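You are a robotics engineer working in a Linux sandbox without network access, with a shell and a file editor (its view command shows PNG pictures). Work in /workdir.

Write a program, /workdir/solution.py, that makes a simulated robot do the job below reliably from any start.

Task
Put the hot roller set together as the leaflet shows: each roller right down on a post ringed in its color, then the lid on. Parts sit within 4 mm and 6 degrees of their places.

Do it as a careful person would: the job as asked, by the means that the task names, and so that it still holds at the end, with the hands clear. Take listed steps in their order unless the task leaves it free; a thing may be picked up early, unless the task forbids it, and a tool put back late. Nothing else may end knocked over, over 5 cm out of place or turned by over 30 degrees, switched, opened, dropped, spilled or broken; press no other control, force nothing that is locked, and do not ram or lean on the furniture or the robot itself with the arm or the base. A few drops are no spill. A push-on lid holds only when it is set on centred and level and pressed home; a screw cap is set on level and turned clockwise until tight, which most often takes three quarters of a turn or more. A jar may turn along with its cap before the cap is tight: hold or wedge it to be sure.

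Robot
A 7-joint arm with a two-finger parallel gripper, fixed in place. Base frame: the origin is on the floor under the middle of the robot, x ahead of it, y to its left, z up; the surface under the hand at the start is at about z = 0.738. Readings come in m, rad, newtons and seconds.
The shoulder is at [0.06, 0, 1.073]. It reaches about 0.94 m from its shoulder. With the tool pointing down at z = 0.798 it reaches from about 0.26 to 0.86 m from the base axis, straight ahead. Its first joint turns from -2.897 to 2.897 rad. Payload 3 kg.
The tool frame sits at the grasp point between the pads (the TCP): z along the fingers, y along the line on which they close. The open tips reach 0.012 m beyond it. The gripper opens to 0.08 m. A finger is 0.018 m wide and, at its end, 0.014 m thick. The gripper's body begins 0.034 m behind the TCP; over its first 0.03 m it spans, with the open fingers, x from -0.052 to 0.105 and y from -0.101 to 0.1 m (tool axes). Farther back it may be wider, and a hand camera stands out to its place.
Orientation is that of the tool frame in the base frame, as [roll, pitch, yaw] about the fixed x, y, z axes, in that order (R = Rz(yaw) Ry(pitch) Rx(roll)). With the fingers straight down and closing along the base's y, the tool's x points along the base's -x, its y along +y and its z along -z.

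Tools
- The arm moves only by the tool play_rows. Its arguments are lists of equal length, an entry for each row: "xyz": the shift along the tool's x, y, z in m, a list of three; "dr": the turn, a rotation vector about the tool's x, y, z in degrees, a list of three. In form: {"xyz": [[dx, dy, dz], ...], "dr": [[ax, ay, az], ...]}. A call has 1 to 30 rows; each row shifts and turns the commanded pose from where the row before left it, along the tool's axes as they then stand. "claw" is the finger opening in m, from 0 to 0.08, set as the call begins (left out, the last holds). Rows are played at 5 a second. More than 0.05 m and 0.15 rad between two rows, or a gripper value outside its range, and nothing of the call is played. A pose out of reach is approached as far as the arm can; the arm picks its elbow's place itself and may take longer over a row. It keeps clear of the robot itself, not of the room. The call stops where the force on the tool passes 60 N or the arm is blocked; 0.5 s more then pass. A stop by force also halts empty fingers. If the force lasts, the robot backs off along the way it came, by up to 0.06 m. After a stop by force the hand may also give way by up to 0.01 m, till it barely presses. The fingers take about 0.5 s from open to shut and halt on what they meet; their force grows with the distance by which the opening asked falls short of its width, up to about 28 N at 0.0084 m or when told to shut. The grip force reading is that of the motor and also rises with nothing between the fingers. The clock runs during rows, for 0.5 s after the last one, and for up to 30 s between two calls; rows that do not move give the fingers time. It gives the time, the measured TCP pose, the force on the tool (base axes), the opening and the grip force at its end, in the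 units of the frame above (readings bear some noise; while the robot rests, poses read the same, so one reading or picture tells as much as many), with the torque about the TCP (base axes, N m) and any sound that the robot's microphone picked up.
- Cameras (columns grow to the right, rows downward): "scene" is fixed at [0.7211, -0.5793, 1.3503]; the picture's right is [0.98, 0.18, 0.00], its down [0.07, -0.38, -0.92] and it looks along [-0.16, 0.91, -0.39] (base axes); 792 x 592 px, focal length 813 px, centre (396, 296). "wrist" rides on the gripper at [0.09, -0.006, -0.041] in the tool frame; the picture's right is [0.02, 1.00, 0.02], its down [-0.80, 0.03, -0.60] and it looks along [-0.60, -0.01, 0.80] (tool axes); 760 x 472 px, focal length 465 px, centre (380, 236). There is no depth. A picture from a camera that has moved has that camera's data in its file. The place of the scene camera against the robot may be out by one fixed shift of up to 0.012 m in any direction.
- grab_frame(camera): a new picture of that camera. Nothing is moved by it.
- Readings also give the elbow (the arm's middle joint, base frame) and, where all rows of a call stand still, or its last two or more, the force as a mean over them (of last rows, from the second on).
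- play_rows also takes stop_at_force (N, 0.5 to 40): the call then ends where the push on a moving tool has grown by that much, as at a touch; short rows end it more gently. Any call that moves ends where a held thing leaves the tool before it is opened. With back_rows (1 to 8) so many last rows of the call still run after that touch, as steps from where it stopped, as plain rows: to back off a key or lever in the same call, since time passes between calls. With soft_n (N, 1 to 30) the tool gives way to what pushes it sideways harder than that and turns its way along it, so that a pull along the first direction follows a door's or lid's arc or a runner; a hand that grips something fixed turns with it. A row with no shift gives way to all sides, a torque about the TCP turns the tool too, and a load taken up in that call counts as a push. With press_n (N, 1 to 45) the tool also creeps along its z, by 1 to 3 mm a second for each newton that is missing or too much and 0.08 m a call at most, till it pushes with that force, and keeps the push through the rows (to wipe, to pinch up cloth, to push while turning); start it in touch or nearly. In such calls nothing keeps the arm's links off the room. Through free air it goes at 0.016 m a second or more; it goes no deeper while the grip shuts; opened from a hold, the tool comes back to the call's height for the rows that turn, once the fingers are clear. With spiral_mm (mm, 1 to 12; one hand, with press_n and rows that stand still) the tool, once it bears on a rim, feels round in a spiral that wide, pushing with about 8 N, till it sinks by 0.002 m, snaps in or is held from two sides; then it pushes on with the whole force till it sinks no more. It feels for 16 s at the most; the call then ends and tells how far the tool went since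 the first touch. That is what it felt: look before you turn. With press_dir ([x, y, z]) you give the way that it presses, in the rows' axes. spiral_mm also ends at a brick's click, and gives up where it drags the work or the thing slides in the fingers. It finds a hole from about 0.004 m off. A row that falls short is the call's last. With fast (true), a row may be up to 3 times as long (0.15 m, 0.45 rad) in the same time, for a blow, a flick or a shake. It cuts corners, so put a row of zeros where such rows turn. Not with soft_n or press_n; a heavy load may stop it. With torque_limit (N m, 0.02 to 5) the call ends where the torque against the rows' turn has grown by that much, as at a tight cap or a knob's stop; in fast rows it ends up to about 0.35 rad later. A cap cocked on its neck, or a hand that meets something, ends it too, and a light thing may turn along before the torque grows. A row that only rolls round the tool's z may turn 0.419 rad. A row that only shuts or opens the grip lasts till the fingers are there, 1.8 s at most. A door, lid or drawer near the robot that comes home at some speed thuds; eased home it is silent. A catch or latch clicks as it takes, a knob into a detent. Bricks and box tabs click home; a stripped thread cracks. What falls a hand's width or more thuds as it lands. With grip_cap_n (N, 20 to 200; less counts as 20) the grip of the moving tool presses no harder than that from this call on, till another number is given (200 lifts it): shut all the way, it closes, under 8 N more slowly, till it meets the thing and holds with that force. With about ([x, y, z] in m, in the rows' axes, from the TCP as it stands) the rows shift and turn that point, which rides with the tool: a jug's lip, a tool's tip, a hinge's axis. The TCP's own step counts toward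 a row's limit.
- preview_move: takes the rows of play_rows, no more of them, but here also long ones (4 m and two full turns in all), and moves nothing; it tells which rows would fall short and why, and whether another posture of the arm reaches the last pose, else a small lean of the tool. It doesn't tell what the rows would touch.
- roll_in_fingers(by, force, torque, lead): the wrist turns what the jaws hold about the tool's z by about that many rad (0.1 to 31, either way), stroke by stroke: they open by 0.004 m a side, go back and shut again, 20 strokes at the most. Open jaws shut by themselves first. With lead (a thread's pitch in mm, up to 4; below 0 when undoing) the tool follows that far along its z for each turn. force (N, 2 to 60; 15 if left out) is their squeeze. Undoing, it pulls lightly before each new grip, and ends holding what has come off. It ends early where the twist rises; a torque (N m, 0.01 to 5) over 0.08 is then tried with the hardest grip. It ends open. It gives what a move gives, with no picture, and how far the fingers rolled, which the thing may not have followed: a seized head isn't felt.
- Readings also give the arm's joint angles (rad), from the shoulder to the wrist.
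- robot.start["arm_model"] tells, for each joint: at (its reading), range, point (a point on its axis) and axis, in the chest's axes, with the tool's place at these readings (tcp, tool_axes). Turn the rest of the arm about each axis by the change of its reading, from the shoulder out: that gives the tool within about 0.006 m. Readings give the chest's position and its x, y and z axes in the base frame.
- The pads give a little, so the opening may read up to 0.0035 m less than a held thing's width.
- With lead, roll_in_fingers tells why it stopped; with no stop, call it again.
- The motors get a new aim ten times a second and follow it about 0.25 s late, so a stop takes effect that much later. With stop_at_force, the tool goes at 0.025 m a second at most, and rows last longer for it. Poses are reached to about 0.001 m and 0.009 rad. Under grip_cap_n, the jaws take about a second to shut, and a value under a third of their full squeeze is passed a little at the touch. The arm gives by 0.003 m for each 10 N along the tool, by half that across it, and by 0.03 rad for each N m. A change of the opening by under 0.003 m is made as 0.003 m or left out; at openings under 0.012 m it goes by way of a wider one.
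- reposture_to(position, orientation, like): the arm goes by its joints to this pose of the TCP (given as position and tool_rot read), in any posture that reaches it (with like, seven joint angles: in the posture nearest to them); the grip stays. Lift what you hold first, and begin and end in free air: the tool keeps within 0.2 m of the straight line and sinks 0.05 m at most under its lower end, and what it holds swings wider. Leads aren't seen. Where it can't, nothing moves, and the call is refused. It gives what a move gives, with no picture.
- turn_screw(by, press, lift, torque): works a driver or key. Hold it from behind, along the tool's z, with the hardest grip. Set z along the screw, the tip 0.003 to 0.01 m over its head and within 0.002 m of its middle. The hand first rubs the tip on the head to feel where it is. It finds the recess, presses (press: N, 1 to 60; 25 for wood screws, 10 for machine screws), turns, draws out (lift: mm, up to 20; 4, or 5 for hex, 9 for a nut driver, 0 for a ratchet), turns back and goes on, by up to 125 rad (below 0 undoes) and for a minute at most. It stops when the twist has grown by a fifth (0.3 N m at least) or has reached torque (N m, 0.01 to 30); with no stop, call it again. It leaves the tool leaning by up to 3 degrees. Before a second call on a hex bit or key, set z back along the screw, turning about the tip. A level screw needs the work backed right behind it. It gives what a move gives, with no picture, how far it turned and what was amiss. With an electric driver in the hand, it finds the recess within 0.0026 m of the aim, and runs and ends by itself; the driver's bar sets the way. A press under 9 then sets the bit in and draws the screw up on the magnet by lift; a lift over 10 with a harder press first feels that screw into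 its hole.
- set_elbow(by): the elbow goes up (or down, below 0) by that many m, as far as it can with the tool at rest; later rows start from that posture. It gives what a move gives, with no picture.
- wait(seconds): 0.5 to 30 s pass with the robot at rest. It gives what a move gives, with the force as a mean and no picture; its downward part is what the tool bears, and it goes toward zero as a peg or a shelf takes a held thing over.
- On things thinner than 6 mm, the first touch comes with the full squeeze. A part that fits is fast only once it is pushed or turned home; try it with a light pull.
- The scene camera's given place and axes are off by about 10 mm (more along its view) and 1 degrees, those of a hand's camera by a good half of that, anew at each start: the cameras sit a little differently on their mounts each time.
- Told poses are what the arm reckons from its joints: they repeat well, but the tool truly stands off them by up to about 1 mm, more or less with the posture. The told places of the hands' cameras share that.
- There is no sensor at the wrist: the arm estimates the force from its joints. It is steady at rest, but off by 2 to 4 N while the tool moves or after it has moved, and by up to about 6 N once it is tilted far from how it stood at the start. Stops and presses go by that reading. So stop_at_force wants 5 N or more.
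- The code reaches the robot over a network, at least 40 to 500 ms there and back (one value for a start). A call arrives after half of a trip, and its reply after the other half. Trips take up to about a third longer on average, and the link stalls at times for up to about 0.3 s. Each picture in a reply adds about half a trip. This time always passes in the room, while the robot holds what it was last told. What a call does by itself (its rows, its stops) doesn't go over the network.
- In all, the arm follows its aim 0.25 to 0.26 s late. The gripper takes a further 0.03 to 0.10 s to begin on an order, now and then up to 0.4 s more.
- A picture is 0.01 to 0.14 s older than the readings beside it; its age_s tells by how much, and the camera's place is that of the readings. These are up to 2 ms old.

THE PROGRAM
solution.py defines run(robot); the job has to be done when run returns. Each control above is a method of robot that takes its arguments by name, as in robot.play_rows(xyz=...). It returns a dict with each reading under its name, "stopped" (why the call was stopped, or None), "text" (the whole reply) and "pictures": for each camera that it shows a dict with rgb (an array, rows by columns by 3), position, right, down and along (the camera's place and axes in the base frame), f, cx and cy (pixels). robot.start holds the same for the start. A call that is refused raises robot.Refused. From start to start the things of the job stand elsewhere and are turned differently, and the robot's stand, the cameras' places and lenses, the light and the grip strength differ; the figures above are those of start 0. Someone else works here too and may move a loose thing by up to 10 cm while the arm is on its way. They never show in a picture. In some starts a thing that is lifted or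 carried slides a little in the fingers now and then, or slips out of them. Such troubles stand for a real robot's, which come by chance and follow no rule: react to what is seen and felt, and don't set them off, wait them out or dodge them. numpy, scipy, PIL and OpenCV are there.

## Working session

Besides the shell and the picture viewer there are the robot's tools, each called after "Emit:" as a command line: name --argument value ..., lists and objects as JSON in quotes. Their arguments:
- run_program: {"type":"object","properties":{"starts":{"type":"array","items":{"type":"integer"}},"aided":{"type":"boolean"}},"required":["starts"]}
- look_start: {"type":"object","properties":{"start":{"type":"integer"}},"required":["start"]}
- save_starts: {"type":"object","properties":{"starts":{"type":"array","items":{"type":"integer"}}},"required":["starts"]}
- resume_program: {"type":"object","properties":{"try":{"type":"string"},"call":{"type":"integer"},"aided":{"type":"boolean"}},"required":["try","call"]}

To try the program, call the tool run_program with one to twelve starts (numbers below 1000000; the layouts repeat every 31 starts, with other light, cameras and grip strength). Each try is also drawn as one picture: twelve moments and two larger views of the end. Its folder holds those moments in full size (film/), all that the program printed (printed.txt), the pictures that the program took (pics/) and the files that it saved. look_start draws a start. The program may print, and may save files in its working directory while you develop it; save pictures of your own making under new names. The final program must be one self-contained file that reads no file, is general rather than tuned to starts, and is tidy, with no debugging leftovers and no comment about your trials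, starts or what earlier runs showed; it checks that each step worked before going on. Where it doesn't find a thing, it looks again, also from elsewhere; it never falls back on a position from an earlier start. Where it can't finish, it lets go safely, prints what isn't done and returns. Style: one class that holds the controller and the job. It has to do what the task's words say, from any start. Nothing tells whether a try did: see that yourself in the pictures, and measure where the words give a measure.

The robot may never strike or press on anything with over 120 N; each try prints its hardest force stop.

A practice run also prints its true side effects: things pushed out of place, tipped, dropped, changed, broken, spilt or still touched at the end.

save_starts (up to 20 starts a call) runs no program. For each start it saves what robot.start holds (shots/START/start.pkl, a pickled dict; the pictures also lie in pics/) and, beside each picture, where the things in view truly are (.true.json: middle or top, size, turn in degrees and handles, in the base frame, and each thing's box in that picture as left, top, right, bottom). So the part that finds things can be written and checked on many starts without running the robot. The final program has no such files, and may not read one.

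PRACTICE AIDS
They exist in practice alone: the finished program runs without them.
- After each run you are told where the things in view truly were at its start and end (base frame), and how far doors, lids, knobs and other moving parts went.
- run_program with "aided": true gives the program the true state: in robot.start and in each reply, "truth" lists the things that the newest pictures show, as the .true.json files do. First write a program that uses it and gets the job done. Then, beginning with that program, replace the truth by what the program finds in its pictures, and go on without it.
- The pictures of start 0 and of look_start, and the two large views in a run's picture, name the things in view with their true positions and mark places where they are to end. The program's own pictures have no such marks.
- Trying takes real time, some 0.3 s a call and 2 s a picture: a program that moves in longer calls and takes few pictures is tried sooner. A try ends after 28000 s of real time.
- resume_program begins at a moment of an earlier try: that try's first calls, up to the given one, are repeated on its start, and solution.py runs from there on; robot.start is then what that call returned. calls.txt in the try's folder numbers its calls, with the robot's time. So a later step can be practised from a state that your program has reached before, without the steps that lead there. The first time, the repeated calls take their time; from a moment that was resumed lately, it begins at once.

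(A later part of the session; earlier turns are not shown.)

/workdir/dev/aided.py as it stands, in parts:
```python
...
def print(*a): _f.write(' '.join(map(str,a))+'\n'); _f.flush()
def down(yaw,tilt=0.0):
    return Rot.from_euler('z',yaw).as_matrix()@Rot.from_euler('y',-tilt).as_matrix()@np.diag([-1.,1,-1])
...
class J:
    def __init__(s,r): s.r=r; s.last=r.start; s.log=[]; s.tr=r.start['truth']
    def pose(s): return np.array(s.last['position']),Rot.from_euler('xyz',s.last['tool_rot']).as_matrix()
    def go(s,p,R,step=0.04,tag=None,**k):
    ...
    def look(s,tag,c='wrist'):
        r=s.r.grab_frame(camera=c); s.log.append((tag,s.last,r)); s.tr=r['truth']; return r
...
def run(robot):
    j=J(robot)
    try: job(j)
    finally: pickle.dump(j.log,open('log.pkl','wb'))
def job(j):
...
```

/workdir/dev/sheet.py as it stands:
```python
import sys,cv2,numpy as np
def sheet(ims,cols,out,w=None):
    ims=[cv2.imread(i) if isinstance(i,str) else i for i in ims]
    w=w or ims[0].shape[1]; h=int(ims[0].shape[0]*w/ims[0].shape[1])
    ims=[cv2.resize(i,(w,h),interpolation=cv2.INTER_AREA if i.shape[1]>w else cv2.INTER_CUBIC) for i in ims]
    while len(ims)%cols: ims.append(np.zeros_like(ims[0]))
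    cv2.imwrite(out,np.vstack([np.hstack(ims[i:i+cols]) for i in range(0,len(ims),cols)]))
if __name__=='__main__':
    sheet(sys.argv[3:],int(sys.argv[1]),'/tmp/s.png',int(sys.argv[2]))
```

View /tmp/s.png

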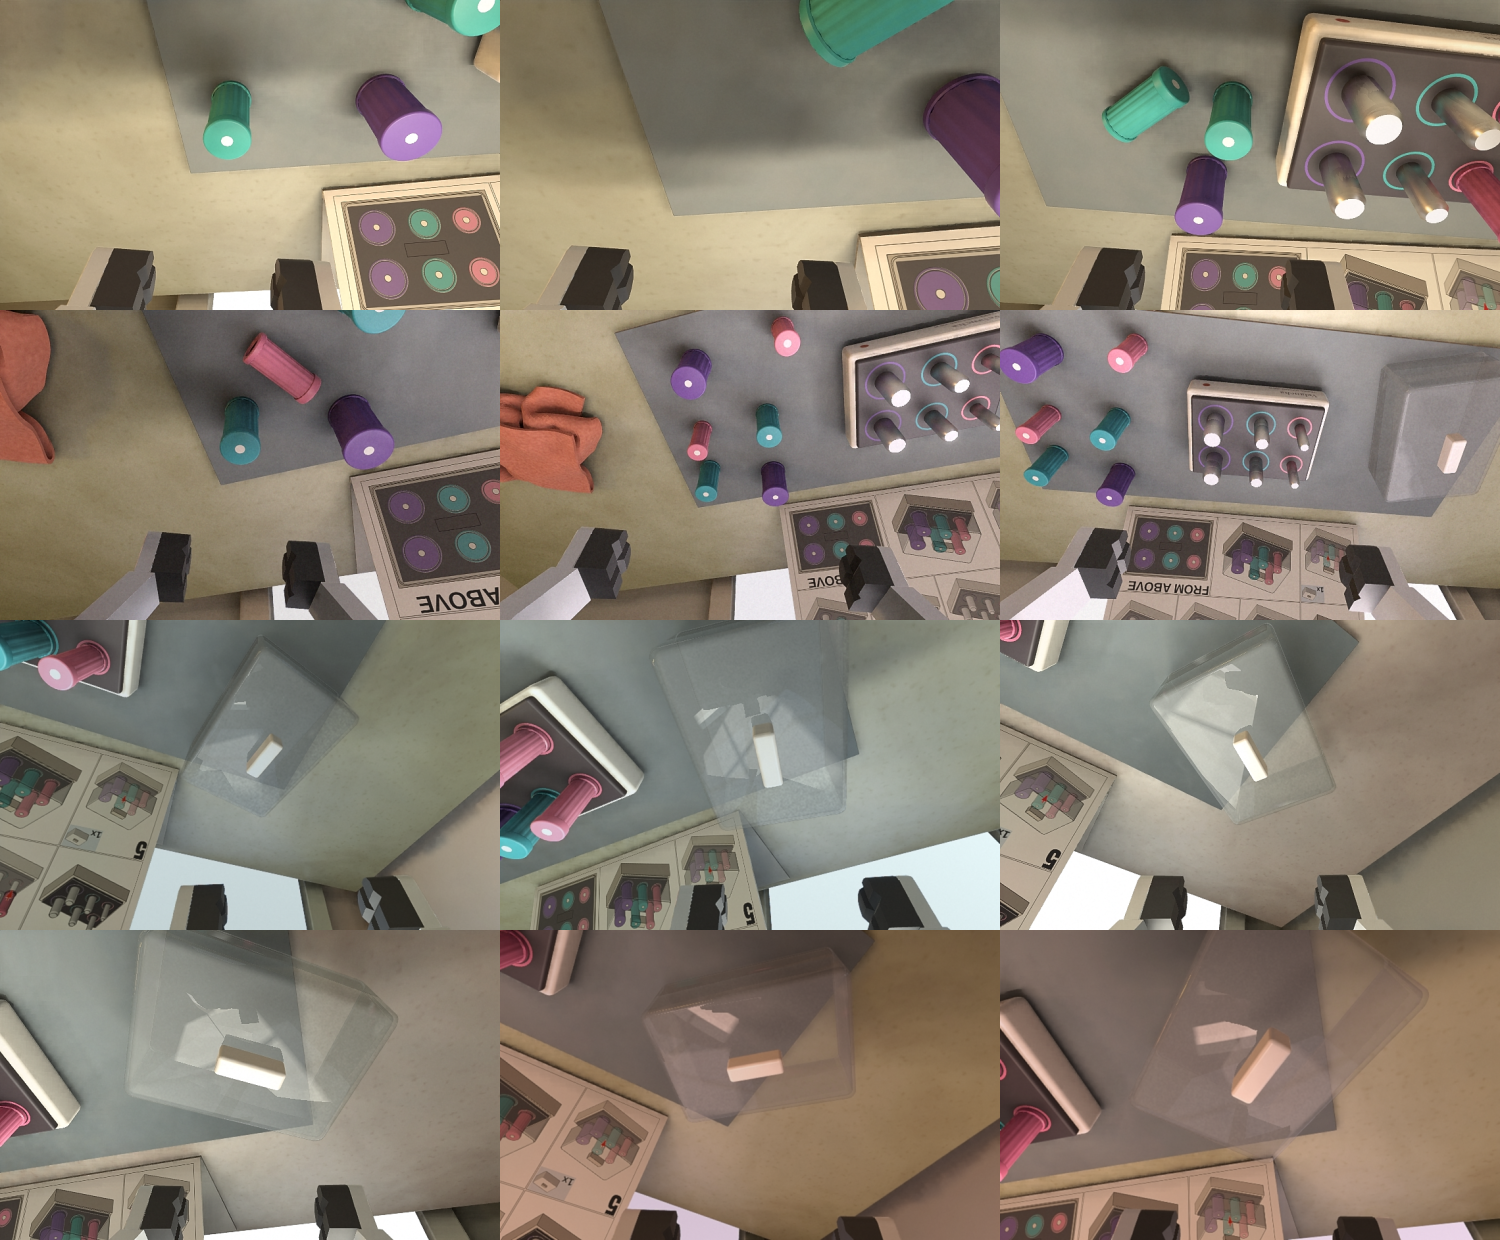

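```bash
cd /workdir; cat > solution.py <<'E'
exec(open('/workdir/dev/aided.py').read().split('def run(')[0]) if False else None
E
python - <<'E'
s=open('/workdir/dev/aided.py').read().split('def job(')[0]
s+='''def job(j):
    sc=j.r.start['pictures']['scene']; c=np.array(sc['position']); p=np.array([.47,.17,.92]); a=np.arctan2(*(p-c)[1::-1])
    for y,w in((a-np.pi/2,.04),(a,.04)):
        j.go(p,down(y),claw=w); j.look('s','scene')
'''
open('/workdir/solution.py','w').write(s)
E
```

```text
(no output)
```

Emit:
run_program --starts '[5]' --aided true

```text
start 5: the program ran to its end; ended at 6 s after 4 calls; force stops 0; side effects: none; picture: runs/006_start5/film.png
truly, at the start (base frame, m): small pink roller middle [0.498, 0.327, 0.786], turned 135.0 degrees; small pink roller middle [0.661, 0.259, 0.786], turned -178.0 degrees; medium teal roller middle [0.759, 0.346, 0.786], turned -171.0 degrees; medium teal roller middle [0.596, 0.367, 0.786], turned -69.0 degrees; large purple roller middle [0.55, 0.23, 0.786], turned -76.0 degrees; large purple roller middle [0.678, 0.405, 0.786], turned -57.0 degrees; heater lid middle [0.344, 0.704, 0.803], turned -145.0 degrees; roller heater middle [0.485, 0.494, 0.801], turned -52.0 degrees; roller board middle [0.493, 0.5, 0.752], turned -52.0 degrees
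truly, at the end (base frame, m): small pink roller middle [0.498, 0.327, 0.786], turned 135.0 degrees; small pink roller middle [0.661, 0.259, 0.786], turned -178.0 degrees; medium teal roller middle [0.759, 0.346, 0.786], turned -171.0 degrees; medium teal roller middle [0.596, 0.367, 0.786], turned -69.0 degrees; large purple roller middle [0.55, 0.23, 0.786], turned -76.0 degrees; large purple roller middle [0.678, 0.405, 0.786], turned -57.0 degrees; heater lid middle [0.344, 0.704, 0.803], turned -145.0 degrees; roller heater middle [0.485, 0.494, 0.801], turned -52.0 degrees; roller board middle [0.493, 0.5, 0.752], turned -52.0 degrees; coral towel middle [0.792, 0.054, 0.771], its own corners [[0.69, 0.118, 0.755], [0.726, 0.009, 0.755], [0.785, -0.096, 0.756], [0.726, 0.123, 0.792]], 29% lying open
```

```bash
cd /workdir; python - <<'E'
import pickle,sys,glob;sys.path.insert(0,'dev');from sheet import *
from scipy.spatial.transform import Rotation as Rot
L=pickle.load(open(sorted(glob.glob('runs/*_start5/log.pkl'))[-1],'rb')); ims=[]
for k,(t,l,r) in enumerate(L):
    w=r['pictures']['scene']; Rc=np.array([w['right'],w['down'],w['along']]).T; R=Rot.from_euler('xyz',l['tool_rot']).as_matrix()
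    g=np.mgrid[-230:30:1/3,-130:130:1/3]*1e-3
    P=l['position']+g[0][...,None]*R[:,2]+g[1][...,None]*R[:,k]; q=(P-w['position'])@Rc; u=(q[...,:2]/q[...,2:]*w['f']+[w['cx'],w['cy']]).astype(np.float32)
    im=cv2.remap(w['rgb'],u[...,0],u[...,1],cv2.INTER_CUBIC)[...,::-1].copy()
    for x in range(-120,130,20): cv2.line(im,((x+130)*3,0),((x+130)*3,780),(0,255,255),1); cv2.putText(im,str(x),((x+130)*3,775),0,.4,(0,0,255))
    for z in range(-220,30,20): cv2.line(im,(0,(z+230)*3),(780,(z+230)*3),(0,255,255),1); cv2.putText(im,str(z),(0,(z+230)*3),0,.4,(0,0,255))
    ims.append(im)
sheet(ims,2,'/tmp/s.png')
E
```

```text
(no output)
```

View /tmp/s.png

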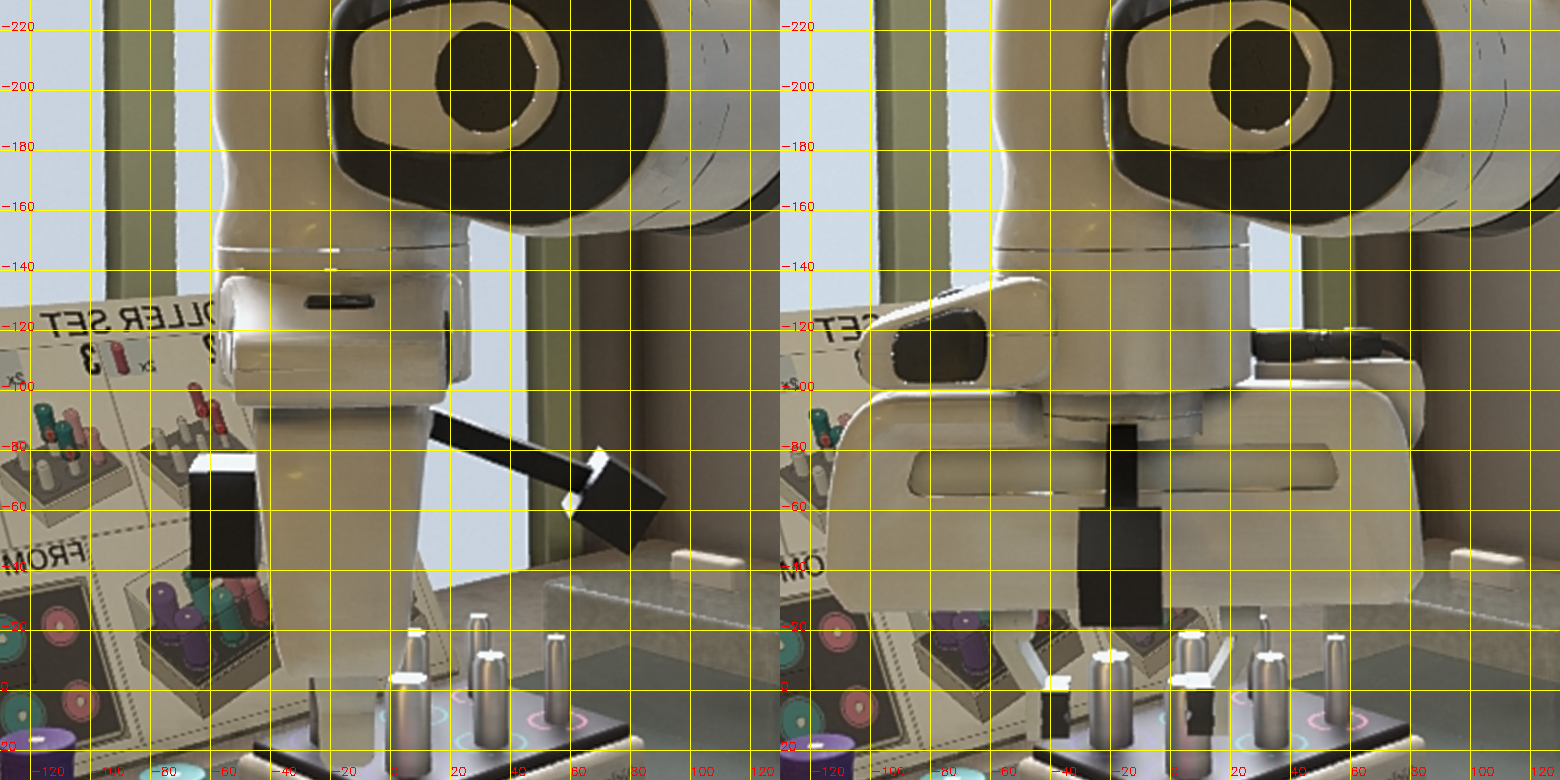

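```bash
cd /workdir; python - <<'E'
import pickle,sys,glob;sys.path.insert(0,'dev');from sheet import *
ims=[]
for f in sorted(glob.glob('runs/00[45]*/log.pkl')):
    L=pickle.load(open(f,'rb')); H=np.zeros((300,300)); C=np.zeros((300,300,3))
    for t,l,r in L:
        if t in('rollers','roller','hover','held','check'):
            im=cv2.GaussianBlur(r['pictures']['wrist']['rgb'].astype(np.float32),(0,0),1); g=np.log(im+8)
            u=np.clip((g[...,0]-g[...,1])*100+150,0,299).astype(int); v=np.clip(150-(g[...,2]-g[...,1])*100,0,299).astype(int)
            k=(v*300+u).ravel(); H+=np.bincount(k,minlength=90000).reshape(300,300)
            for c in range(3): C[...,c]+=np.bincount(k,im[...,2-c].ravel(),minlength=90000).reshape(300,300)
    C=C/(C.max(2,keepdims=True)+1e-6); im=(C*np.clip(np.log10(H+1)-1,0,2.5)[...,None]*100).astype(np.uint8)
    for x in range(0,300,50): im[x,::3]=110; im[::3,x]=110
    im[0]=255;im[:,0]=255; ims.append(im)
sheet(ims,5,'/tmp/s.png')
E
```

```text
(no output)
```

View /tmp/s.png

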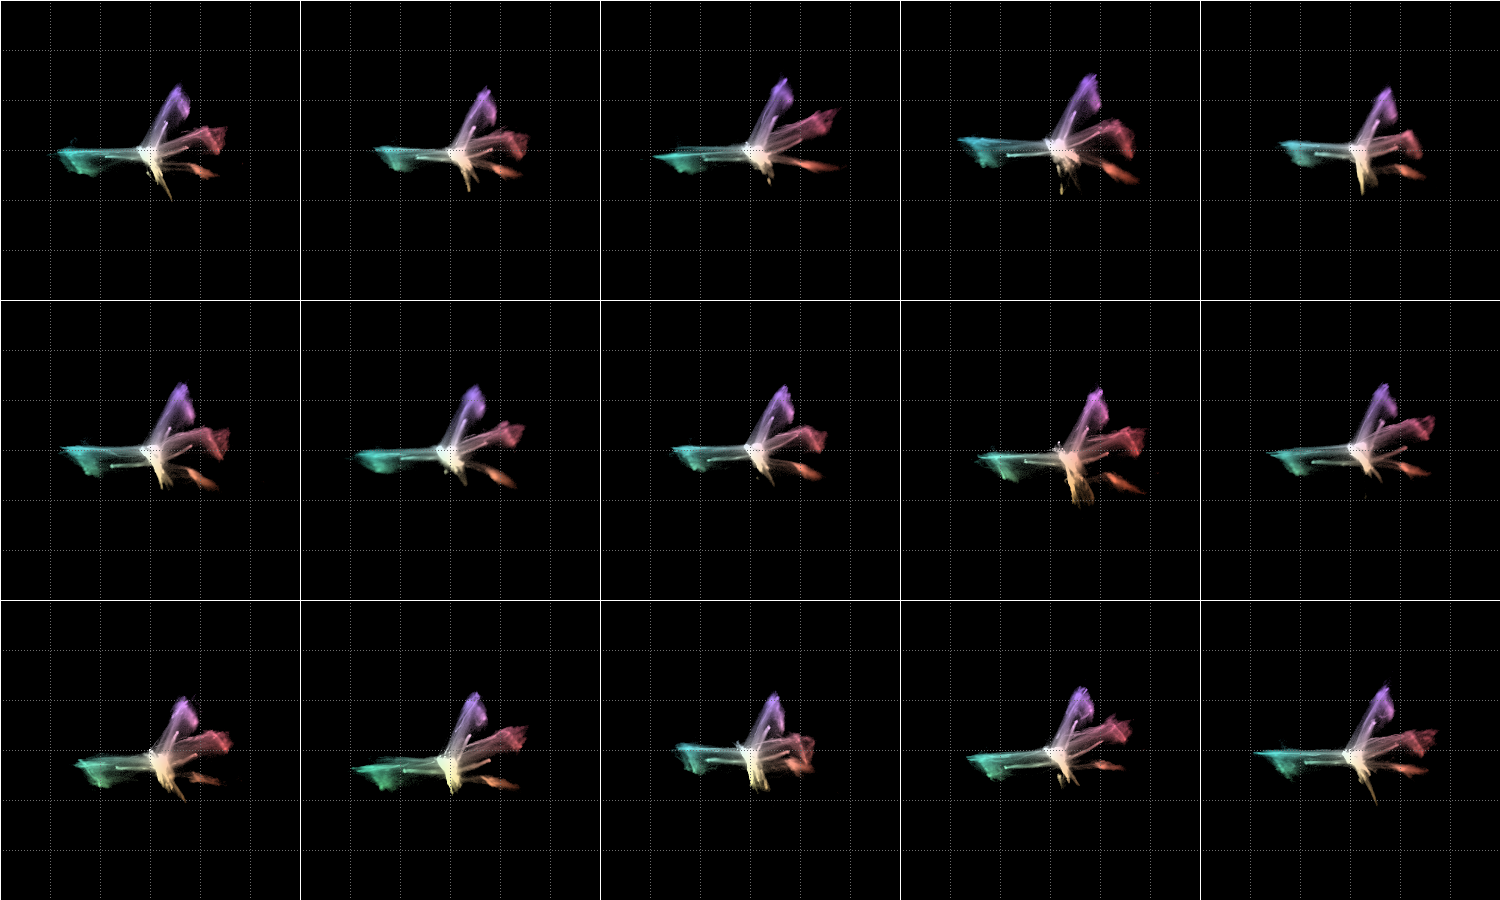

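```bash
cd /workdir; cat > dev/p0_head.py <<'E'
"""Puts the hot roller set together: pink, teal and purple rollers on their posts, then the lid.

Lengths are in m, angles in rad. Sizes are those of the set at scale 1; its scale, all places
and all heights are measured in the pictures of the hand's camera.
"""
from itertools import product
from types import SimpleNamespace as Record

import cv2
import numpy as np
from scipy import ndimage
from scipy.optimize import least_squares
from scipy.spatial.transform import Rotation

UP = np.array([0.0, 0.0, 1.0])

# The set. The colours are listed in the order of the leaflet's steps.
COLOURS = ("pink", "teal", "purple")
HUE_RANGE = {"pink": (-14, 39), "teal": (145, 225), "purple": (41, 95)}  # degrees, log chroma
ROLLER_RADIUS = {"pink": 0.0131, "teal": 0.0160, "purple": 0.0194}
RING_RADIUS = {"pink": 0.0149, "teal": 0.01785, "purple": 0.02125}
POST_RADIUS = {"pink": 0.007, "teal": 0.010, "purple": 0.013}
POST_ALONG = {"pink": -0.0564, "teal": -0.0061, "purple": 0.0519}
POST_COLOURS = [colour for colour in COLOURS for _ in range(2)]
POST_PLACES = np.array([[POST_ALONG[c], y, 0.0] for c in COLOURS for y in (0.03, -0.03)])
ROLLER_HEIGHT = 0.062
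ROLLER_WAIST = 0.0008  # the ribbed part is this much slimmer than the rims
POST_HEIGHT = 0.046
DECK_HEIGHT = 0.046
LEDGE_HEIGHT = 0.039  # of the ledge round the deck, on which the lid rests
HEATER_HALF = np.array([0.090, 0.066, DECK_HEIGHT / 2])
LID_HALF = np.array([0.088, 0.064, 0.040])
KNOB_HALF = np.array([0.0225, 0.008, 0.0085])
KNOB_ROUNDING = 0.003
E
cat > dev/p1_vision.py <<'E'


# ---------------------------------------------------------------------------- geometry

def unit(vector):
    return vector / np.maximum(np.linalg.norm(vector, axis=-1, keepdims=True), 1e-12)


def wrapped(angle, period=2 * np.pi):
    return (angle + period / 2) % period - period / 2


def rotation(vector):
    return Rotation.from_rotvec(vector).as_matrix()


def heading(vector):
    return np.arctan2(vector[1], vector[0])


def apart(a, b):
    """Level distance between two points."""
    return np.hypot(a[0] - b[0], a[1] - b[1])


def at_height(point, z):
    return np.array([point[0], point[1], z])


def circle(count):
    angles = np.linspace(0, 2 * np.pi, count, endpoint=False)
    return np.c_[np.cos(angles), np.sin(angles), np.zeros(count)]


def axes_about(axis):
    """A frame with the given z axis and a level y axis."""
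    y = rotation(UP * heading(axis))[:, 1]
    return np.c_[np.cross(y, axis), y, axis]


def changed(record, **fields):
    return Record(**{**vars(record), **fields})


def placed(body, points):
    """Points given in a body's own frame, in the frame in which the body is given."""
    return body.centre + np.asarray(points) @ body.axes.T


def make_roller(colour, scale, centre, axis=UP):
    """A roller; its z axis runs from the open end to the closed one."""
    radius, half = ROLLER_RADIUS[colour] * scale, ROLLER_HEIGHT * scale / 2
    profile = [(radius - 0.0006, -half), (radius, 0.001 - half),
               (radius, half - 0.0015), (radius - 0.001, half)]
    hull = np.vstack([circle(40) * r + UP * z for r, z in profile])
    return Record(colour=colour, centre=centre, axes=axes_about(axis), hull=hull,
                  half=np.array([radius, radius, half]))


def make_knob(scale, centre, yaw):
    """The lid's knob, which stands for the lid; its x axis runs along both."""
    half = KNOB_HALF * scale
    octant = unit(np.array(list(product(range(3), repeat=3))[1:], float))
    corner = half - KNOB_ROUNDING + KNOB_ROUNDING * octant
    hull = np.vstack([corner * signs for signs in product((-1, 1), repeat=3)])
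    return Record(colour=None, centre=centre, axes=rotation(UP * yaw), hull=hull, half=half)


def end_of(body, sign):
    return body.centre + sign * body.half[2] * body.axes[:, 2]


def stands(roller):
    return roller.axes[2, 2] > 0.97


def post_feet(heater):
    return placed(heater, POST_PLACES * heater.scale)


def seat_of(heater, post):
    """The roller as it sits right down on that post."""
    centre = post_feet(heater)[post] + UP * ROLLER_HEIGHT * heater.scale / 2
    return make_roller(POST_COLOURS[post], heater.scale, centre)


# ---------------------------------------------------------------------------- pictures

def make_view(picture):
    """A picture with its camera, its whiteness and its tint in each of the rollers' colours."""
    rgb = cv2.GaussianBlur(picture["rgb"].astype(np.float32), (0, 0), 0.8)
    logs = np.log(rgb + 8)
    red, blue = logs[..., 0] - logs[..., 1], logs[..., 2] - logs[..., 1]
    greyish = np.hypot(red, blue) <= max(0.3, np.percentile(np.hypot(red, blue), 20))
    red, blue = red - np.median(red[greyish]), blue - np.median(blue[greyish])
    chroma, hue = np.hypot(red, blue), np.degrees(np.arctan2(blue, red))
    tint = {}
    for colour, (low, high) in HUE_RANGE.items():
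        inside = (high - low) / 2 - np.abs(wrapped(hue - (low + high) / 2, 360))
        tint[colour] = chroma * np.clip(inside / 8 + 0.5, 0, 1)
    axes = Rotation.from_matrix(np.c_[picture["right"], picture["down"], picture["along"]])
    return Record(rgb=rgb, white=logs.min(axis=2), tint=tint, free=np.ones(hue.shape, np.float32),
                  eye=np.array(picture["position"], float), axes=axes.as_matrix(), f=picture["f"],
                  middle=np.array([picture["cx"], picture["cy"]]) - 0.5)


def corrected(view, error):
    """The view with its camera shifted and turned, along the camera's own axes."""
    return changed(view, eye=view.eye + view.axes @ error[:3], axes=view.axes @ rotation(error[3:]))


def project(view, points):
    local = (points - view.eye) @ view.axes
    return local[..., :2] / np.maximum(local[..., 2:], 0.005) * view.f + view.middle


def rays(view, pixels):
    flat = (np.asarray(pixels) - view.middle) / view.f
    return unit(np.concatenate([flat, np.ones_like(flat[..., :1])], axis=-1) @ view.axes.T)


def on_plane(view, pixels, z):
    directions = rays(view, pixels)
    return view.eye + directions * (z - view.eye[2]) / np.minimum(directions[..., 2:], -0.02)


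def sample(image, pixels):
    pixels = np.asarray(pixels)
    values = ndimage.map_coordinates(image, pixels.reshape(-1, 2).T[::-1], order=1)
    return values.reshape(pixels.shape[:-1])


def in_sight(view, points):
    return sample(view.free, project(view, points)) > 0.99


def level_grid(centre, reach, step):
    offsets = np.arange(-reach, reach + step / 2, step)
    x, y = np.meshgrid(offsets, offsets)
    return centre + np.dstack([x, y, np.zeros_like(x)])


def warped(image, pixels):
    return cv2.remap(image, np.clip(pixels, -9, 9999).astype(np.float32), None, cv2.INTER_LINEAR)


def covered(view, points, margin=0):
    """Mask of the pixels within the outline of some points."""
    mask = np.zeros(view.free.shape, np.uint8)
    hull = cv2.convexHull(np.clip(project(view, points), -5000, 5000).round().astype(np.int32))
    cv2.fillConvexPoly(mask, hull, 1)
    if margin:
        cv2.polylines(mask, [hull], True, 1, 2 * margin)
    return mask > 0


def peaks(response, least, spacing, count):
    rows, columns = np.nonzero((response > least) & (response >= cv2.dilate(
        response, np.ones((spacing, spacing), np.uint8))))
    found = []
    for i in np.argsort(-response[rows, columns])[:20 * count]:
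        if all(np.hypot(rows[i] - r, columns[i] - c) > spacing / 2 for r, c in found):
            found.append((rows[i], columns[i]))
    return found[:count]


def find_dots(view, centre, reach):
    """The white dots of roller tops near a point and at its height, as (colour, place)."""
    grid = level_grid(centre, reach, 0.001)
    white = warped(view.white, project(view, grid))
    around = cv2.circle(np.zeros((17, 17), np.uint8), (8, 8), 8, 1)
    dots = []
    for peak in peaks(cv2.blur(white, (3, 3)) - cv2.dilate(white, around), 0.06, 15, 60):
        patch = level_grid(grid[peak], 0.008, 0.0004)
        patch = patch[np.linalg.norm(patch - grid[peak], axis=2) < 0.008]
        values = sample(view.white, project(view, patch))
        low, high = np.percentile(values, [25, 95])
        weights = np.clip((values - low) / (high - low + 1e-6) - 0.35, 1e-9, 0.3)
        place = np.average(patch, axis=0, weights=weights)
        for colour in COLOURS:
            rim = place + circle(16) * 0.65 * ROLLER_RADIUS[colour]
            tints = sample(view.tint[colour], project(view, rim))
            if in_sight(view, rim).all() and np.percentile(tints, 15) > 0.09:
                dots.append((colour, place))
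                break
    return dots


def find_rings(view, centre, reach):
    """Thin coloured rings near a point and at its height, as (colour, place)."""
    grid = level_grid(centre, reach, 0.001)
    pixels = project(view, grid)
    distance = np.hypot(*np.mgrid[-29:30, -29:30])
    rings = []
    for colour in COLOURS:
        lines = cv2.morphologyEx(warped(view.tint[colour] * view.free, pixels), cv2.MORPH_TOPHAT,
                                 cv2.getStructuringElement(cv2.MORPH_ELLIPSE, (9, 9)))
        response = np.zeros_like(lines)
        for size in (0.95, 1.0, 1.05):
            off = np.abs(distance - RING_RADIUS[colour] * size * 1000)
            on, beside = off < 1.2, np.abs(off - 4.5) < 1.2
            kernel = on / on.sum() - beside / beside.sum()
            response = np.maximum(response, cv2.filter2D(np.minimum(lines, 0.25), -1, kernel))
        rings += [(colour, grid[peak]) for peak in peaks(response, 0.055, 25, 4)]
    return rings


def match_heater(marks, scale, z):
    """The heater on whose posts most of the marks lie, colour by colour; None under four."""
    spots = np.array([complex(*place[:2]) for _, place in marks])
    posts = POST_PLACES[:, 0] + 1j * POST_PLACES[:, 1]
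    pairs = [(m, p) for m, p in product(range(len(marks)), range(6))
             if marks[m][0] == POST_COLOURS[p]]
    best = []
    for (m1, p1), (m2, p2) in product(pairs, pairs):
        if p1 < p2:
            gain = (spots[m2] - spots[m1]) / (posts[p2] - posts[p1])
            if abs(abs(gain) / scale - 1) < 0.13:
                expected = spots[m1] + gain * (posts - posts[p1])
                hits = {p: spots[m] for m, p in pairs if abs(spots[m] - expected[p]) < 0.006}
                best = max(best, list(hits.items()), key=len)
    if len(best) < 4:
        return None
    gain, centre = np.polyfit([posts[p] for p, _ in best], [spot for _, spot in best], 1)
    return Record(centre=np.array([centre.real, centre.imag, z]),
                  axes=rotation(UP * np.angle(gain)), scale=abs(gain))


def trace_ring(view, heater, post, span):
    """Pixels along the middle of a post's ring, sought within span of where it should be."""
    colour = POST_COLOURS[post]
    radii = RING_RADIUS[colour] * heater.scale + np.linspace(-span, span, 41)
    pixels = project(view, post_feet(heater)[post] + circle(48)[:, None] * radii[:, None])
    tint = sample(view.tint[colour], pixels)
    ground = np.maximum(tint[:, :3].mean(axis=1), tint[:, -3:].mean(axis=1))
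    height = (tint.max(axis=1) - ground) * (sample(view.free, pixels).min(axis=1) > 0.99)
    good = (height > max(0.1, 0.6 * np.percentile(height, 85))) & (height > 1.5 * ground)
    weights = np.maximum(tint - (ground + 0.4 * height)[:, None], 1e-9)[..., None]
    return ((pixels * weights).sum(axis=1) / weights.sum(axis=1))[good]


def ring_misfit(view, heater, post, pixels):
    foot = post_feet(heater)[post]
    radii = np.linalg.norm(on_plane(view, pixels, foot[2]) - foot, axis=1)
    return radii - RING_RADIUS[POST_COLOURS[post]] * heater.scale


def track_heater(view, heater):
    """The heater's level place from its rings and the rollers on it; None if it isn't there."""
    rise = UP * ROLLER_HEIGHT * heater.scale
    dots = [(post, place) for colour, place in find_dots(view, heater.centre + rise, 0.09)
            for post, foot in enumerate(post_feet(heater))
            if colour == POST_COLOURS[post] and apart(foot, place) < 0.005]

    def moved(x):
        return changed(heater, centre=heater.centre + [x[0], x[1], 0],
                       axes=rotation(UP * x[2]) @ heater.axes)

    def misfit(x):
        guess = moved(x)
        return np.concatenate(
            [ring_misfit(view, guess, post, pixels) / 0.0004 for post, pixels in traces]
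            + [(post_feet(guess)[post] - place)[:2] / 0.002 for post, place in dots]
            + [x / [0.02, 0.02, 0.03]])

    x = np.zeros(3)
    for span in (0.0055, 0.003):
        traces = [(post, trace_ring(view, moved(x), post, span))
                  for post in range(6) if post not in dict(dots)]
        traces = [(post, pixels) for post, pixels in traces if len(pixels) >= 10]
        x = least_squares(misfit, x, x_scale=0.001, loss="soft_l1").x
    on_rings = sum((np.abs(ring_misfit(view, moved(x), *t)) < 0.0005).sum() for t in traces)
    return moved(x) if on_rings >= 18 or len(dots) >= 4 else None


def find_heater(view, centre, reach, scale):
    """The heater near a point of its deck's height, with or without rollers on it."""
    rise = UP * ROLLER_HEIGHT * scale
    marks = find_dots(view, centre + rise, reach) + find_rings(view, centre, reach)
    return match_heater(marks, scale, centre[2])


def calibrate(views, sightings):
    """Fits the camera's mounting error and the heater to its rings as seen from several sides.

    Gives the error, the heater, and by how much the worst view disagrees with the others.
    """
    traces = [[(post, trace_ring(view, seen, post, 0.004)) for post in range(6)]
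              for view, seen in zip(views, sightings)]

    def unpacked(x):
        heater = Record(centre=x[6:9], axes=rotation(UP * x[9]), scale=x[10])
        return x[:6], heater, x[11:].reshape(-1, 3)

    def misfit(x):
        error, heater, shifts = unpacked(x)
        parts = [error / np.repeat([0.01, 0.015], 3), shifts.ravel() / 0.0004]
        for view, shift, rings in zip(views, shifts, traces):
            view = corrected(changed(view, eye=view.eye + shift), error)
            parts += [ring_misfit(view, heater, post, pixels) / 0.0003 for post, pixels in rings]
        return np.concatenate(parts)

    first = sightings[0]
    x = np.r_[np.zeros(6), first.centre, heading(first.axes[:, 0]), first.scale,
              np.zeros(3 * len(views))]
    for loss in ("linear", "soft_l1"):
        x = least_squares(misfit, x, x_scale="jac", loss=loss, f_scale=2, max_nfev=30).x
    error, heater, shifts = unpacked(x)
    return error, heater, np.linalg.norm(shifts, axis=1).max()


def outline(view, body, count=90):
    """Points spread along a body's outline, and the outward directions in the picture."""
    points = placed(body, body.hull)
    pixels = project(view, points)
    order = cv2.convexHull(pixels.astype(np.float32), returnPoints=False).ravel()
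    order = np.r_[order, order[0]]
    sides = np.diff(pixels[order], axis=0)
    way = np.r_[0, np.cumsum(np.linalg.norm(np.diff(points[order], axis=0), axis=1))]
    stops = (np.arange(count) + 0.5) / count * way[-1]
    spread = np.column_stack([np.interp(stops, way, column) for column in points[order].T])
    normals = unit(sides[np.searchsorted(way, stops) - 1][:, ::-1] * [1, -1])
    outward = project(view, spread) - pixels.mean(axis=0)
    normals *= np.sign((normals * outward).sum(axis=1, keepdims=True))
    if body.colour:
        local = (spread - body.centre) @ body.axes
        ribbed = np.abs(local[:, 2] + 0.002) < body.half[2] - 0.008
        local[ribbed, :2] *= 1 - ROLLER_WAIST / body.half[0]
        spread = placed(body, local)
    return spread, normals


def find_edges(view, body, span):
    """For the outline's points in sight: how many pixels further out the edge is, and if any."""
    points, normals = outline(view, body)
    steps = np.arange(-span - 3, span + 3.1, 0.5)
    lines = project(view, points)[:, None] + steps[:, None] * normals[:, None]
    bands = lines + np.array([-1.5, 0, 1.5])[:, None, None, None] * normals[:, None, ::-1] * [1, -1]
    rgb = np.stack([sample(view.rgb[..., k], bands).mean(axis=0) for k in range(3)], axis=-1)
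    strength = np.linalg.norm(rgb[:, 7:-5] - rgb[:, 5:-7], axis=2)
    free = sample(view.free, lines) > 0.99
    weight = (free[:, :-12] & free[:, 12:]) * np.exp(-0.7 * (steps[6:-6] / span) ** 2)
    if body.colour:
        tint = sample(view.tint[body.colour], bands).mean(axis=0)
        weight = weight * np.clip((tint[:, :-12] - 2 * tint[:, 12:]) / 0.2, 0, 1)
    before, here, after = strength[:, :-2], strength[:, 1:-1], strength[:, 2:]
    score = np.sqrt(here) * weight[:, 1:-1] * ((here >= before) & (here > after) & (here > 2))
    best = np.arange(len(points)), score.argmax(axis=1)
    bend = np.minimum((before - 2 * here + after)[best], -1e-6)
    offsets = steps[7:-7][best[1]] + np.clip(0.25 * (before - after)[best] / bend, -0.5, 0.5)
    seen = free[:, len(steps) // 2]
    return points[seen], normals[seen], offsets[seen], score[best][seen] > 0.6


def fit_outline(views, body, slack, spans=(12, 8, 5, 3, 3), pivot=None):
    """Moves a body onto its edges in the views. Gives it and the share of its outline found.

    slack tells how far it may well be off: along its own axes, and about them at the pivot.
    """
    pivot = body.centre if pivot is None else pivot
    stiffness = np.diag(1 / np.square(slack))
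    x, fitted = np.zeros(6), body
    for span in spans:
        rows, offsets = [], []
        for view in views:
            points, normals, offset, found = find_edges(view, fitted, span)
            motions = [np.broadcast_to(axis, points.shape) for axis in body.axes.T]
            motions += [np.cross(axis, points - pivot - body.axes @ x[:3]) for axis in body.axes.T]
            flow = (project(view, points + 1e-5 * np.array(motions)) - project(view, points)) / 1e-5
            rows.append((flow * normals).sum(axis=2).T[found])
            offsets.append(offset[found])
        rows, offsets, step = np.vstack(rows), np.concatenate(offsets), np.zeros(6)
        for width in np.geomspace(span, span / 4, 6):
            weights = 0.15 / (1 + ((offsets - rows @ step) / width) ** 2) ** 2
            step = np.linalg.solve(rows.T * weights @ rows + stiffness,
                                   rows.T * weights @ offsets - stiffness @ x)
        x += step
        turn = rotation(body.axes @ x[3:])
        fitted = changed(body, centre=pivot + body.axes @ x[:3] + turn @ (body.centre - pivot),
                         axes=turn @ body.axes)
    edges = [find_edges(view, fitted, 3)[2:] for view in views]
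    hits = np.concatenate([found & (np.abs(offset) < 2) for offset, found in edges])
    return fitted, hits.sum() / max(len(hits), 25 * len(views))


def find_standing(view, centre, reach, scale):
    """The rollers that stand, dot up, near a point of the surface."""
    height = ROLLER_HEIGHT * scale
    rollers = []
    for colour, dot in find_dots(view, centre + UP * height, reach):
        guess = make_roller(colour, scale, dot - UP * height / 2)
        roller, share = fit_outline([view], guess, [0.006] * 3 + [1e-4] * 3, spans=(6, 4, 3))
        top = on_plane(view, project(view, dot), end_of(roller, 1)[2])
        if share > 0.4 and apart(top, roller.centre) < 0.002 and abs(top[2] - dot[2]) < 0.014:
            rollers.append(changed(roller, centre=top - UP * height / 2))
    return rollers
E
cat > dev/lib.py <<'E'
import pickle,glob,sys,time
sys.path.insert(0,'/workdir/dev')
from sheet import sheet
for _p in sorted(glob.glob('/workdir/dev/p[0-9]_*.py')): exec(compile(open(_p).read(),_p,'exec'))
np.set_printoptions(precision=1,suppress=True,linewidth=200)
def mkview(l,r):
    v=make_view(r['pictures']['wrist']); v.tool=Record(centre=np.array(l['position']),axes=Rotation.from_euler('xyz',l['tool_rot']).as_matrix()); v.width=l['width']; v.truth=r.get('truth'); return v
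def mask(v):
    for s in(-1,1):
        pts=np.array([[x,s*(v.width/2+y),z] for x in(-.011,.011) for y,z in((-.001,.013),(.016,.013),(-.001,-.034),(.03,-.034))])
        v.free[covered(v,placed(v.tool,pts),4)]=0
    return v
def draw(v,bodies,crop=None):
    im=v.rgb[...,::-1].clip(0,255).astype(np.uint8).copy(); k=1;o=np.zeros(2)
    if crop:
        c=project(v,bodies[0].centre); k=300/crop; o=c-crop/2
        im=cv2.warpAffine(im,np.array([[k,0,-o[0]*k],[0,k,-o[1]*k]]),(300,300),flags=cv2.INTER_CUBIC)
    for b,col in zip(bodies,[(0,255,255),(0,0,255)]+[(0,255,0)]*9):
        for u in (project(v,outline(v,b)[0])-o)*k: cv2.circle(im,tuple(int(round(x)) for x in np.clip(u,-999,2000)),1 if not crop else 0,col,-1)
    return im
E
cat > dev/t1.py <<'E'
from lib import *
out={};E=[]
for f in sorted(glob.glob('runs/00[45]*/log.pkl')):
    L=pickle.load(open(f,'rb')); t0=time.time()
    V=[mkview(l,r) for t,l,r in L if t in('survey','heater')]
    h=[x for x in V[1].truth if x['name']=='roller heater'][0]; c=np.array(h['centre'])
    S=[find_heater(v,at_height(c+[.05,.1,0],.79),.3,1.) for v in V]
    if None in S: print(f,[s is None for s in S]); V=[v for v,s in zip(V,S) if s]; S=[s for s in S if s]
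    err,H,w=calibrate(V,S); out[f]=(err,H); v=corrected(V[0],err)
    e=np.r_[(H.axes.T@(H.centre-c))[:2]*1000,(H.centre[2]-h['foot_top_z'][0])/H.scale*1000,np.degrees(heading(H.axes[:,0]))-h['yaw'],h['size'][0]/H.scale*1000];E.append(e)
    print(f[9:17],e,'worst %.1f'%(w*1000),'err',err*1000,'cam',v.tool.axes.T@(v.eye-v.tool.centre)*1000,'%.1fs'%(time.time()-t0))
print(np.mean(E,0).round(2).tolist(),np.std(E,0).round(2).tolist())
pickle.dump(out,open('dev/cal.pkl','wb'))
E
python dev/t1.py
```

```text
start10/ [ -0.2   0.2  47.9   0.1 179.7] worst 0.3 err [ 3.4 -3.6 -1.6 -6.4  7.8  4.2] cam [ 94.7  -0.9 -44.8] 1.1s
start12/ [  0.9   0.4  47.8  -0.3 180.6] worst 0.2 err [-2.   1.1  6.3  5.8  0.9 -1.3] cam [ 79.8  -3.4 -42.2] 1.0s
start9/l [ -0.1  -0.7  46.4  -0.2 180.7] worst 0.2 err [-8.4 -0.5  6.1 -2.8 -5.6 13.7] cam [ 90.9  -2.7 -41.7] 1.1s
start13/ [ -0.2  -0.3  46.9   0.5 180.4] worst 0.2 err [ 1.9 -2.1  3.4 -9.1 -5.6  5.2] cam [ 93.2   0.2 -43.5] 1.0s
start14/ [ -0.5  -0.   46.3   0.6 180.6] worst 0.3 err [-3.3  6.3 -7.5 12.8 -0.4  0.9] cam [ 92.4  -5.2 -57.5] 1.0s
start15/ [  0.6  -0.2  47.    0.4 180.1] worst 0.2 err [ 2.1 -5.1  8.3 -0.4 -7.   2.6] cam [ 86.    8.5 -34. ] 1.0s
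start17/ [ -1.1   0.   47.9   0.3 179.9] worst 0.3 err [-3.9  0.7 -8.  -5.9 -1.4 -2. ] cam [ 94.3  -2.3 -50.5] 1.0s
start18/ [  0.7  -0.7  46.    0.1 180.2] worst 0.3 err [ 3.4 -4.7  0.6 -2.5  0.9 12.2] cam [ 94.1  10.1 -42.5] 1.0s
start20/ [  0.    0.3  46.3  -0.2 180.8] worst 0.3 err [-1.5 -1.2  8.8 -1.6 -3.2  6.7] cam [ 90.   -2.  -39.2] 1.0s
start21/ [  0.6  -1.2  47.7  -0.3 180.7] worst 0.4 err [-2.4 -2.5 12.4 -1.9  7.5  6.9] cam [ 84.4  -0.8 -33.9] 1.0s
start22/ [  1.    0.3  47.2   0.2 180.3] worst 0.4 err [  6.    1.2   5.1 -12.3   3.9  -4.4] cam [ 81.2   0.7 -39.6] 1.1s
start25/ [  0.4  -0.   47.9   0.4 180.4] worst 0.3 err [-0.   7.2 -1.2  1.8  7.5 -0.4] cam [ 82.2  -3.5 -49.9] 1.0s
start3/l [  0.7  -0.4  47.5  -0.2 180.2] worst 0.2 err [-5.9 -4.8  5.2 -3.7 -3.6 -0.2] cam [ 87.2 -10.6 -36.6] 1.0s
start4/l [  0.6  -0.2  46.4   0.3 180.5] worst 0.2 err [-2.5  4.1 10.5  1.2 -0.6  2.6] cam [ 74.1   4.5 -39.1] 1.0s
start6/l [  0.2   0.   45.    0.5 179.8] worst 0.3 err [-1.3 -1.2 -7.6 -4.6 -1.2 -7.3] cam [ 96.2   1.4 -52.1] 1.0s
[0.25, -0.17, 46.95, 0.15, 180.32] [0.56, 0.43, 0.84, 0.3, 0.34]
```

```bash
cd /workdir; sed -i 's/^POST_HEIGHT = .*/POST_HEIGHT = 0.045/; s/^DECK_HEIGHT = .*/DECK_HEIGHT = 0.047/' dev/p0_head.py; cat > dev/t2.py <<'E'
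from lib import *
from collections import defaultdict
cal=pickle.load(open('dev/cal.pkl','rb')); E=defaultdict(list); bad=[]; ims=[]
for f,(err,H) in cal.items():
    L=pickle.load(open(f,'rb')); zb=H.centre[2]-DECK_HEIGHT*H.scale; n=0
    for i,(t,l,r) in enumerate(L):
        if t not in('rollers','roller','hover','held','check','gripped'): continue
        v=mask(corrected(mkview(l,r),err)); tr=[x for x in v.truth if x['name'].endswith('roller')]
        if t in('rollers','roller','hover'):
            c=on_plane(v,v.middle,zb+.06); R=find_standing(v,at_height(c,zb),.25,H.scale)
            for x in tr:
                if x['tilt']>5 or x['centre'][2]>zb+.04: continue
                m=[b for b in R if b.colour in x['name'] and apart(b.centre,x['centre'])<.012]
                if m: E[t].append((m[0].centre-x['centre'])*1000); E['z '+m[0].colour].append([(m[0].centre[2]-zb-m[0].half[2])*1000]); R=[b for b in R if b is not m[0]]
                elif in_sight(v,x['centre']+UP*.03+circle(8)*.02).all() and in_sight(v,np.array([x['centre']]))[0]: print('miss',f[9:17],t,i,x['name']); bad.append(draw(v,[make_roller(x['name'].split()[1],H.scale,np.array(x['centre']))],200))
            for b in R: print('extra',f[9:17],t,i,b.colour,H.axes.T@(b.centre-H.centre)*1000)
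        if t in('held','check'):
            h=track_heater(v,changed(H,centre=H.centre+[.002,.001,0]))
            if h: E['track '+t].append(np.r_[(h.centre-H.centre)[:2]*1000,np.degrees(heading(h.axes[:,0])-heading(H.axes[:,0]))])
            else: print('notrack',f[9:17],t,i)
        if t=='check':
            h=find_heater(v,H.centre,.2,H.scale)
            if not h or apart(h.centre,H.centre)>.003: print('nofind',f[9:17],i,h and apart(h.centre,H.centre))
        if t in('held','gripped') and v.width>.01:
            x=min(tr,key=lambda x:np.linalg.norm(x['centre']-v.tool.centre)); c=np.array(x['centre'])
            b=changed(make_roller(x['name'].split()[1],H.scale,c+v.tool.axes@[.003,0,-.004]),axes=v.tool.axes@np.diag([-1,1,-1]))
            b2,sh=fit_outline([v],b,[.005,.001,.006,.02,.1,1e-4],spans=(40,25,12,6,3,3),pivot=v.tool.centre)
            e=np.r_[v.tool.axes.T@(b2.centre-c)*1000,np.degrees(v.tool.axes.T@b2.axes[:,2])[:2],sh*100]; E[t+b.colour].append(e)
            tip=v.tool.axes.T@(end_of(b2,-1)-v.tool.centre)*1000
            if t=='gripped': tip0=tip
            else:
                E['dtip'].append(tip-tip0)
                if abs(tip-tip0).max()>2.5 or sh<.6: print('slide?',f[9:17],i,tip-tip0,e); ims.append(draw(v,[b2],300))
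for k,e in E.items(): print(k,len(e),np.mean(e,0),np.std(e,0),np.abs(e).max(0))
if bad+ims: sheet((bad[:10]+ims)[:15],5,'/tmp/s.png')
E
time python dev/t2.py | tail -60
```

```text
slide? start10/ 38 [ 4.   0.1 -5.8] [ 1.9  0.1 -3.8  0.3  0.  45.5]
miss start12/ rollers 0 small pink roller
slide? start12/ 38 [ 1.5  0.2 -3.3] [-0.1 -0.4 -0.4 -0.9 -0.2 68.1]
miss start9/l rollers 0 small pink roller
miss start9/l rollers 0 small pink roller
miss start9/l roller 5 small pink roller
slide? start9/l 38 [ 3.5 -0.3 -5.4] [ 2.7  0.2 -2.5 -1.1 -0.3 59.1]
slide? start13/ 14 [-3.2  0.9  2.4] [ 1.2  0.7 -0.1  1.1 -0.4 76.6]
slide? start13/ 38 [ 3.9 -0.4 -5. ] [ 2.7  0.1 -2.3  0.2 -0.1 62.2]
miss start15/ rollers 0 small pink roller
slide? start15/ 26 [ 1.9 -0.1 -3.5] [ 1.1 -0.3 -1.5  0.9  0.  60.4]
slide? start15/ 38 [ 3.2  0.2 -4.5] [ 0.9 -0.4 -1.1  0.1 -0.1 60.4]
extra start17/ rollers 0 teal [101.3 234.6 -15.8]
slide? start17/ 14 [2.5 0.4 5.4] [-1.3  1.2  0.8  1.3 -0.8 91.5]
slide? start17/ 38 [ 3.3 -0.4 -4.8] [ 1.   0.  -2.5 -0.8 -0.4 64.4]
miss start18/ rollers 0 small pink roller
slide? start18/ 26 [ 2.4 -0.5 -4.1] [ 2.1 -0.6 -2.   0.8  0.2 54. ]
slide? start18/ 38 [ 3.7 -0.  -5.4] [ 2.6 -0.3 -2.5 -0.5 -0.1 50. ]
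slide? start20/ 26 [-2.2  0.4  3.1] [-2.9 -0.3  4.5 -0.7  0.2 92.2]
slide? start20/ 38 [ 2.3 -0.4 -4. ] [ 1.  -0.3 -0.5 -1.2 -0.2 62.5]
miss start21/ rollers 0 small pink roller
miss start21/ roller 5 small pink roller
miss start22/ rollers 0 small pink roller
miss start22/ rollers 0 small pink roller
miss start22/ roller 5 small pink roller
miss start22/ roller 11 small pink roller
slide? start22/ 38 [ 1.3  0.  -3.5] [ 0.9 -0.2 -1.6  0.8 -0.  65.2]
miss start25/ rollers 0 small pink roller
miss start25/ roller 5 small pink roller
slide? start25/ 38 [ 2.1 -0.5 -3.5] [ 0.1 -0.2 -1.4 -1.1 -0.3 66.7]
extra start3/l rollers 0 teal [166.8 244.4 -16.2]
miss start3/l roller 5 small pink roller
miss start4/l roller 5 small pink roller
miss start4/l roller 11 small pink roller
slide? start4/l 14 [-0.1 -0.3  7. ] [-2.  -0.1  2.3 -1.2 -0.  91.8]
slide? start4/l 26 [ 1.1 -0.2 -2.5] [ 0.4 -0.4  0.5  0.1 -0.3 62.5]
slide? start6/l 38 [ 2.2 -0.1 -3.7] [ 1.1 -0.6 -1.1 -0.6  0.  61.7]
rollers 80 [ 0.4  0.1 -0.6] [1.  0.5 1.1] [2.9 1.4 3.1]
z pink 82 [-1.3] [0.9] [3.1]
z teal 146 [-1.2] [1.1] [3.3]
z purple 201 [-0.7] [0.8] [3.2]
roller 237 [ 1.1 -0.1 -1.3] [1.1 0.7 1.2] [5.  2.1 4.8]
hover 112 [ 0.8 -0.  -0.7] [0.9 0.5 0.8] [4.6 1.3 3.7]
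grippedpink 30 [-0.3  0.1  0.4  0.1 -0.1 83. ] [ 1.2  0.4  2.   1.   0.3 18.1] [  3.5   0.9   4.6   3.3   0.7 100. ]
track held 89 [0.1 0.1 0. ] [0.3 0.3 0.1] [0.9 0.8 0.3]
heldpink 29 [-0.4  0.   1.1  0.2 -0.  86.3] [1.1 0.5 1.3 0.8 0.4 8.1] [ 2.4  1.2  4.2  1.4  1.1 98. ]
dtip 85 [ 0.5  0.2 -0.7] [1.4 0.4 2.2] [4.  1.1 7. ]
track check 88 [0.1 0.1 0. ] [0.2 0.2 0.1] [0.6 0.5 0.3]
grippedteal 29 [-0.9  0.   1.7 -0.4 -0.  90.8] [0.9 0.5 1.  0.9 0.4 5.9] [ 2.4  1.2  3.7  2.6  0.9 96.1]
heldteal 28 [-0.7  0.1  1.2 -0.1 -0.  85.6] [ 1.3  0.6  1.5  0.8  0.4 11.1] [ 2.9  1.5  4.5  1.5  1.1 98. ]
grippedpurple 29 [-1.4  0.   2.1 -0.8 -0.1 85.8] [0.7 0.4 1.1 0.7 0.3 8.5] [ 2.5  1.   3.6  2.3  0.6 95.9]
heldpurple 28 [ 0.2 -0.1 -0.1 -0.2 -0.2 72.7] [ 1.3  0.4  1.7  0.8  0.2 13.7] [ 2.7  0.9  3.8  1.8  0.7 97.9]
real	0m38.308s
user	0m38.237s
sys	0m0.518s
```

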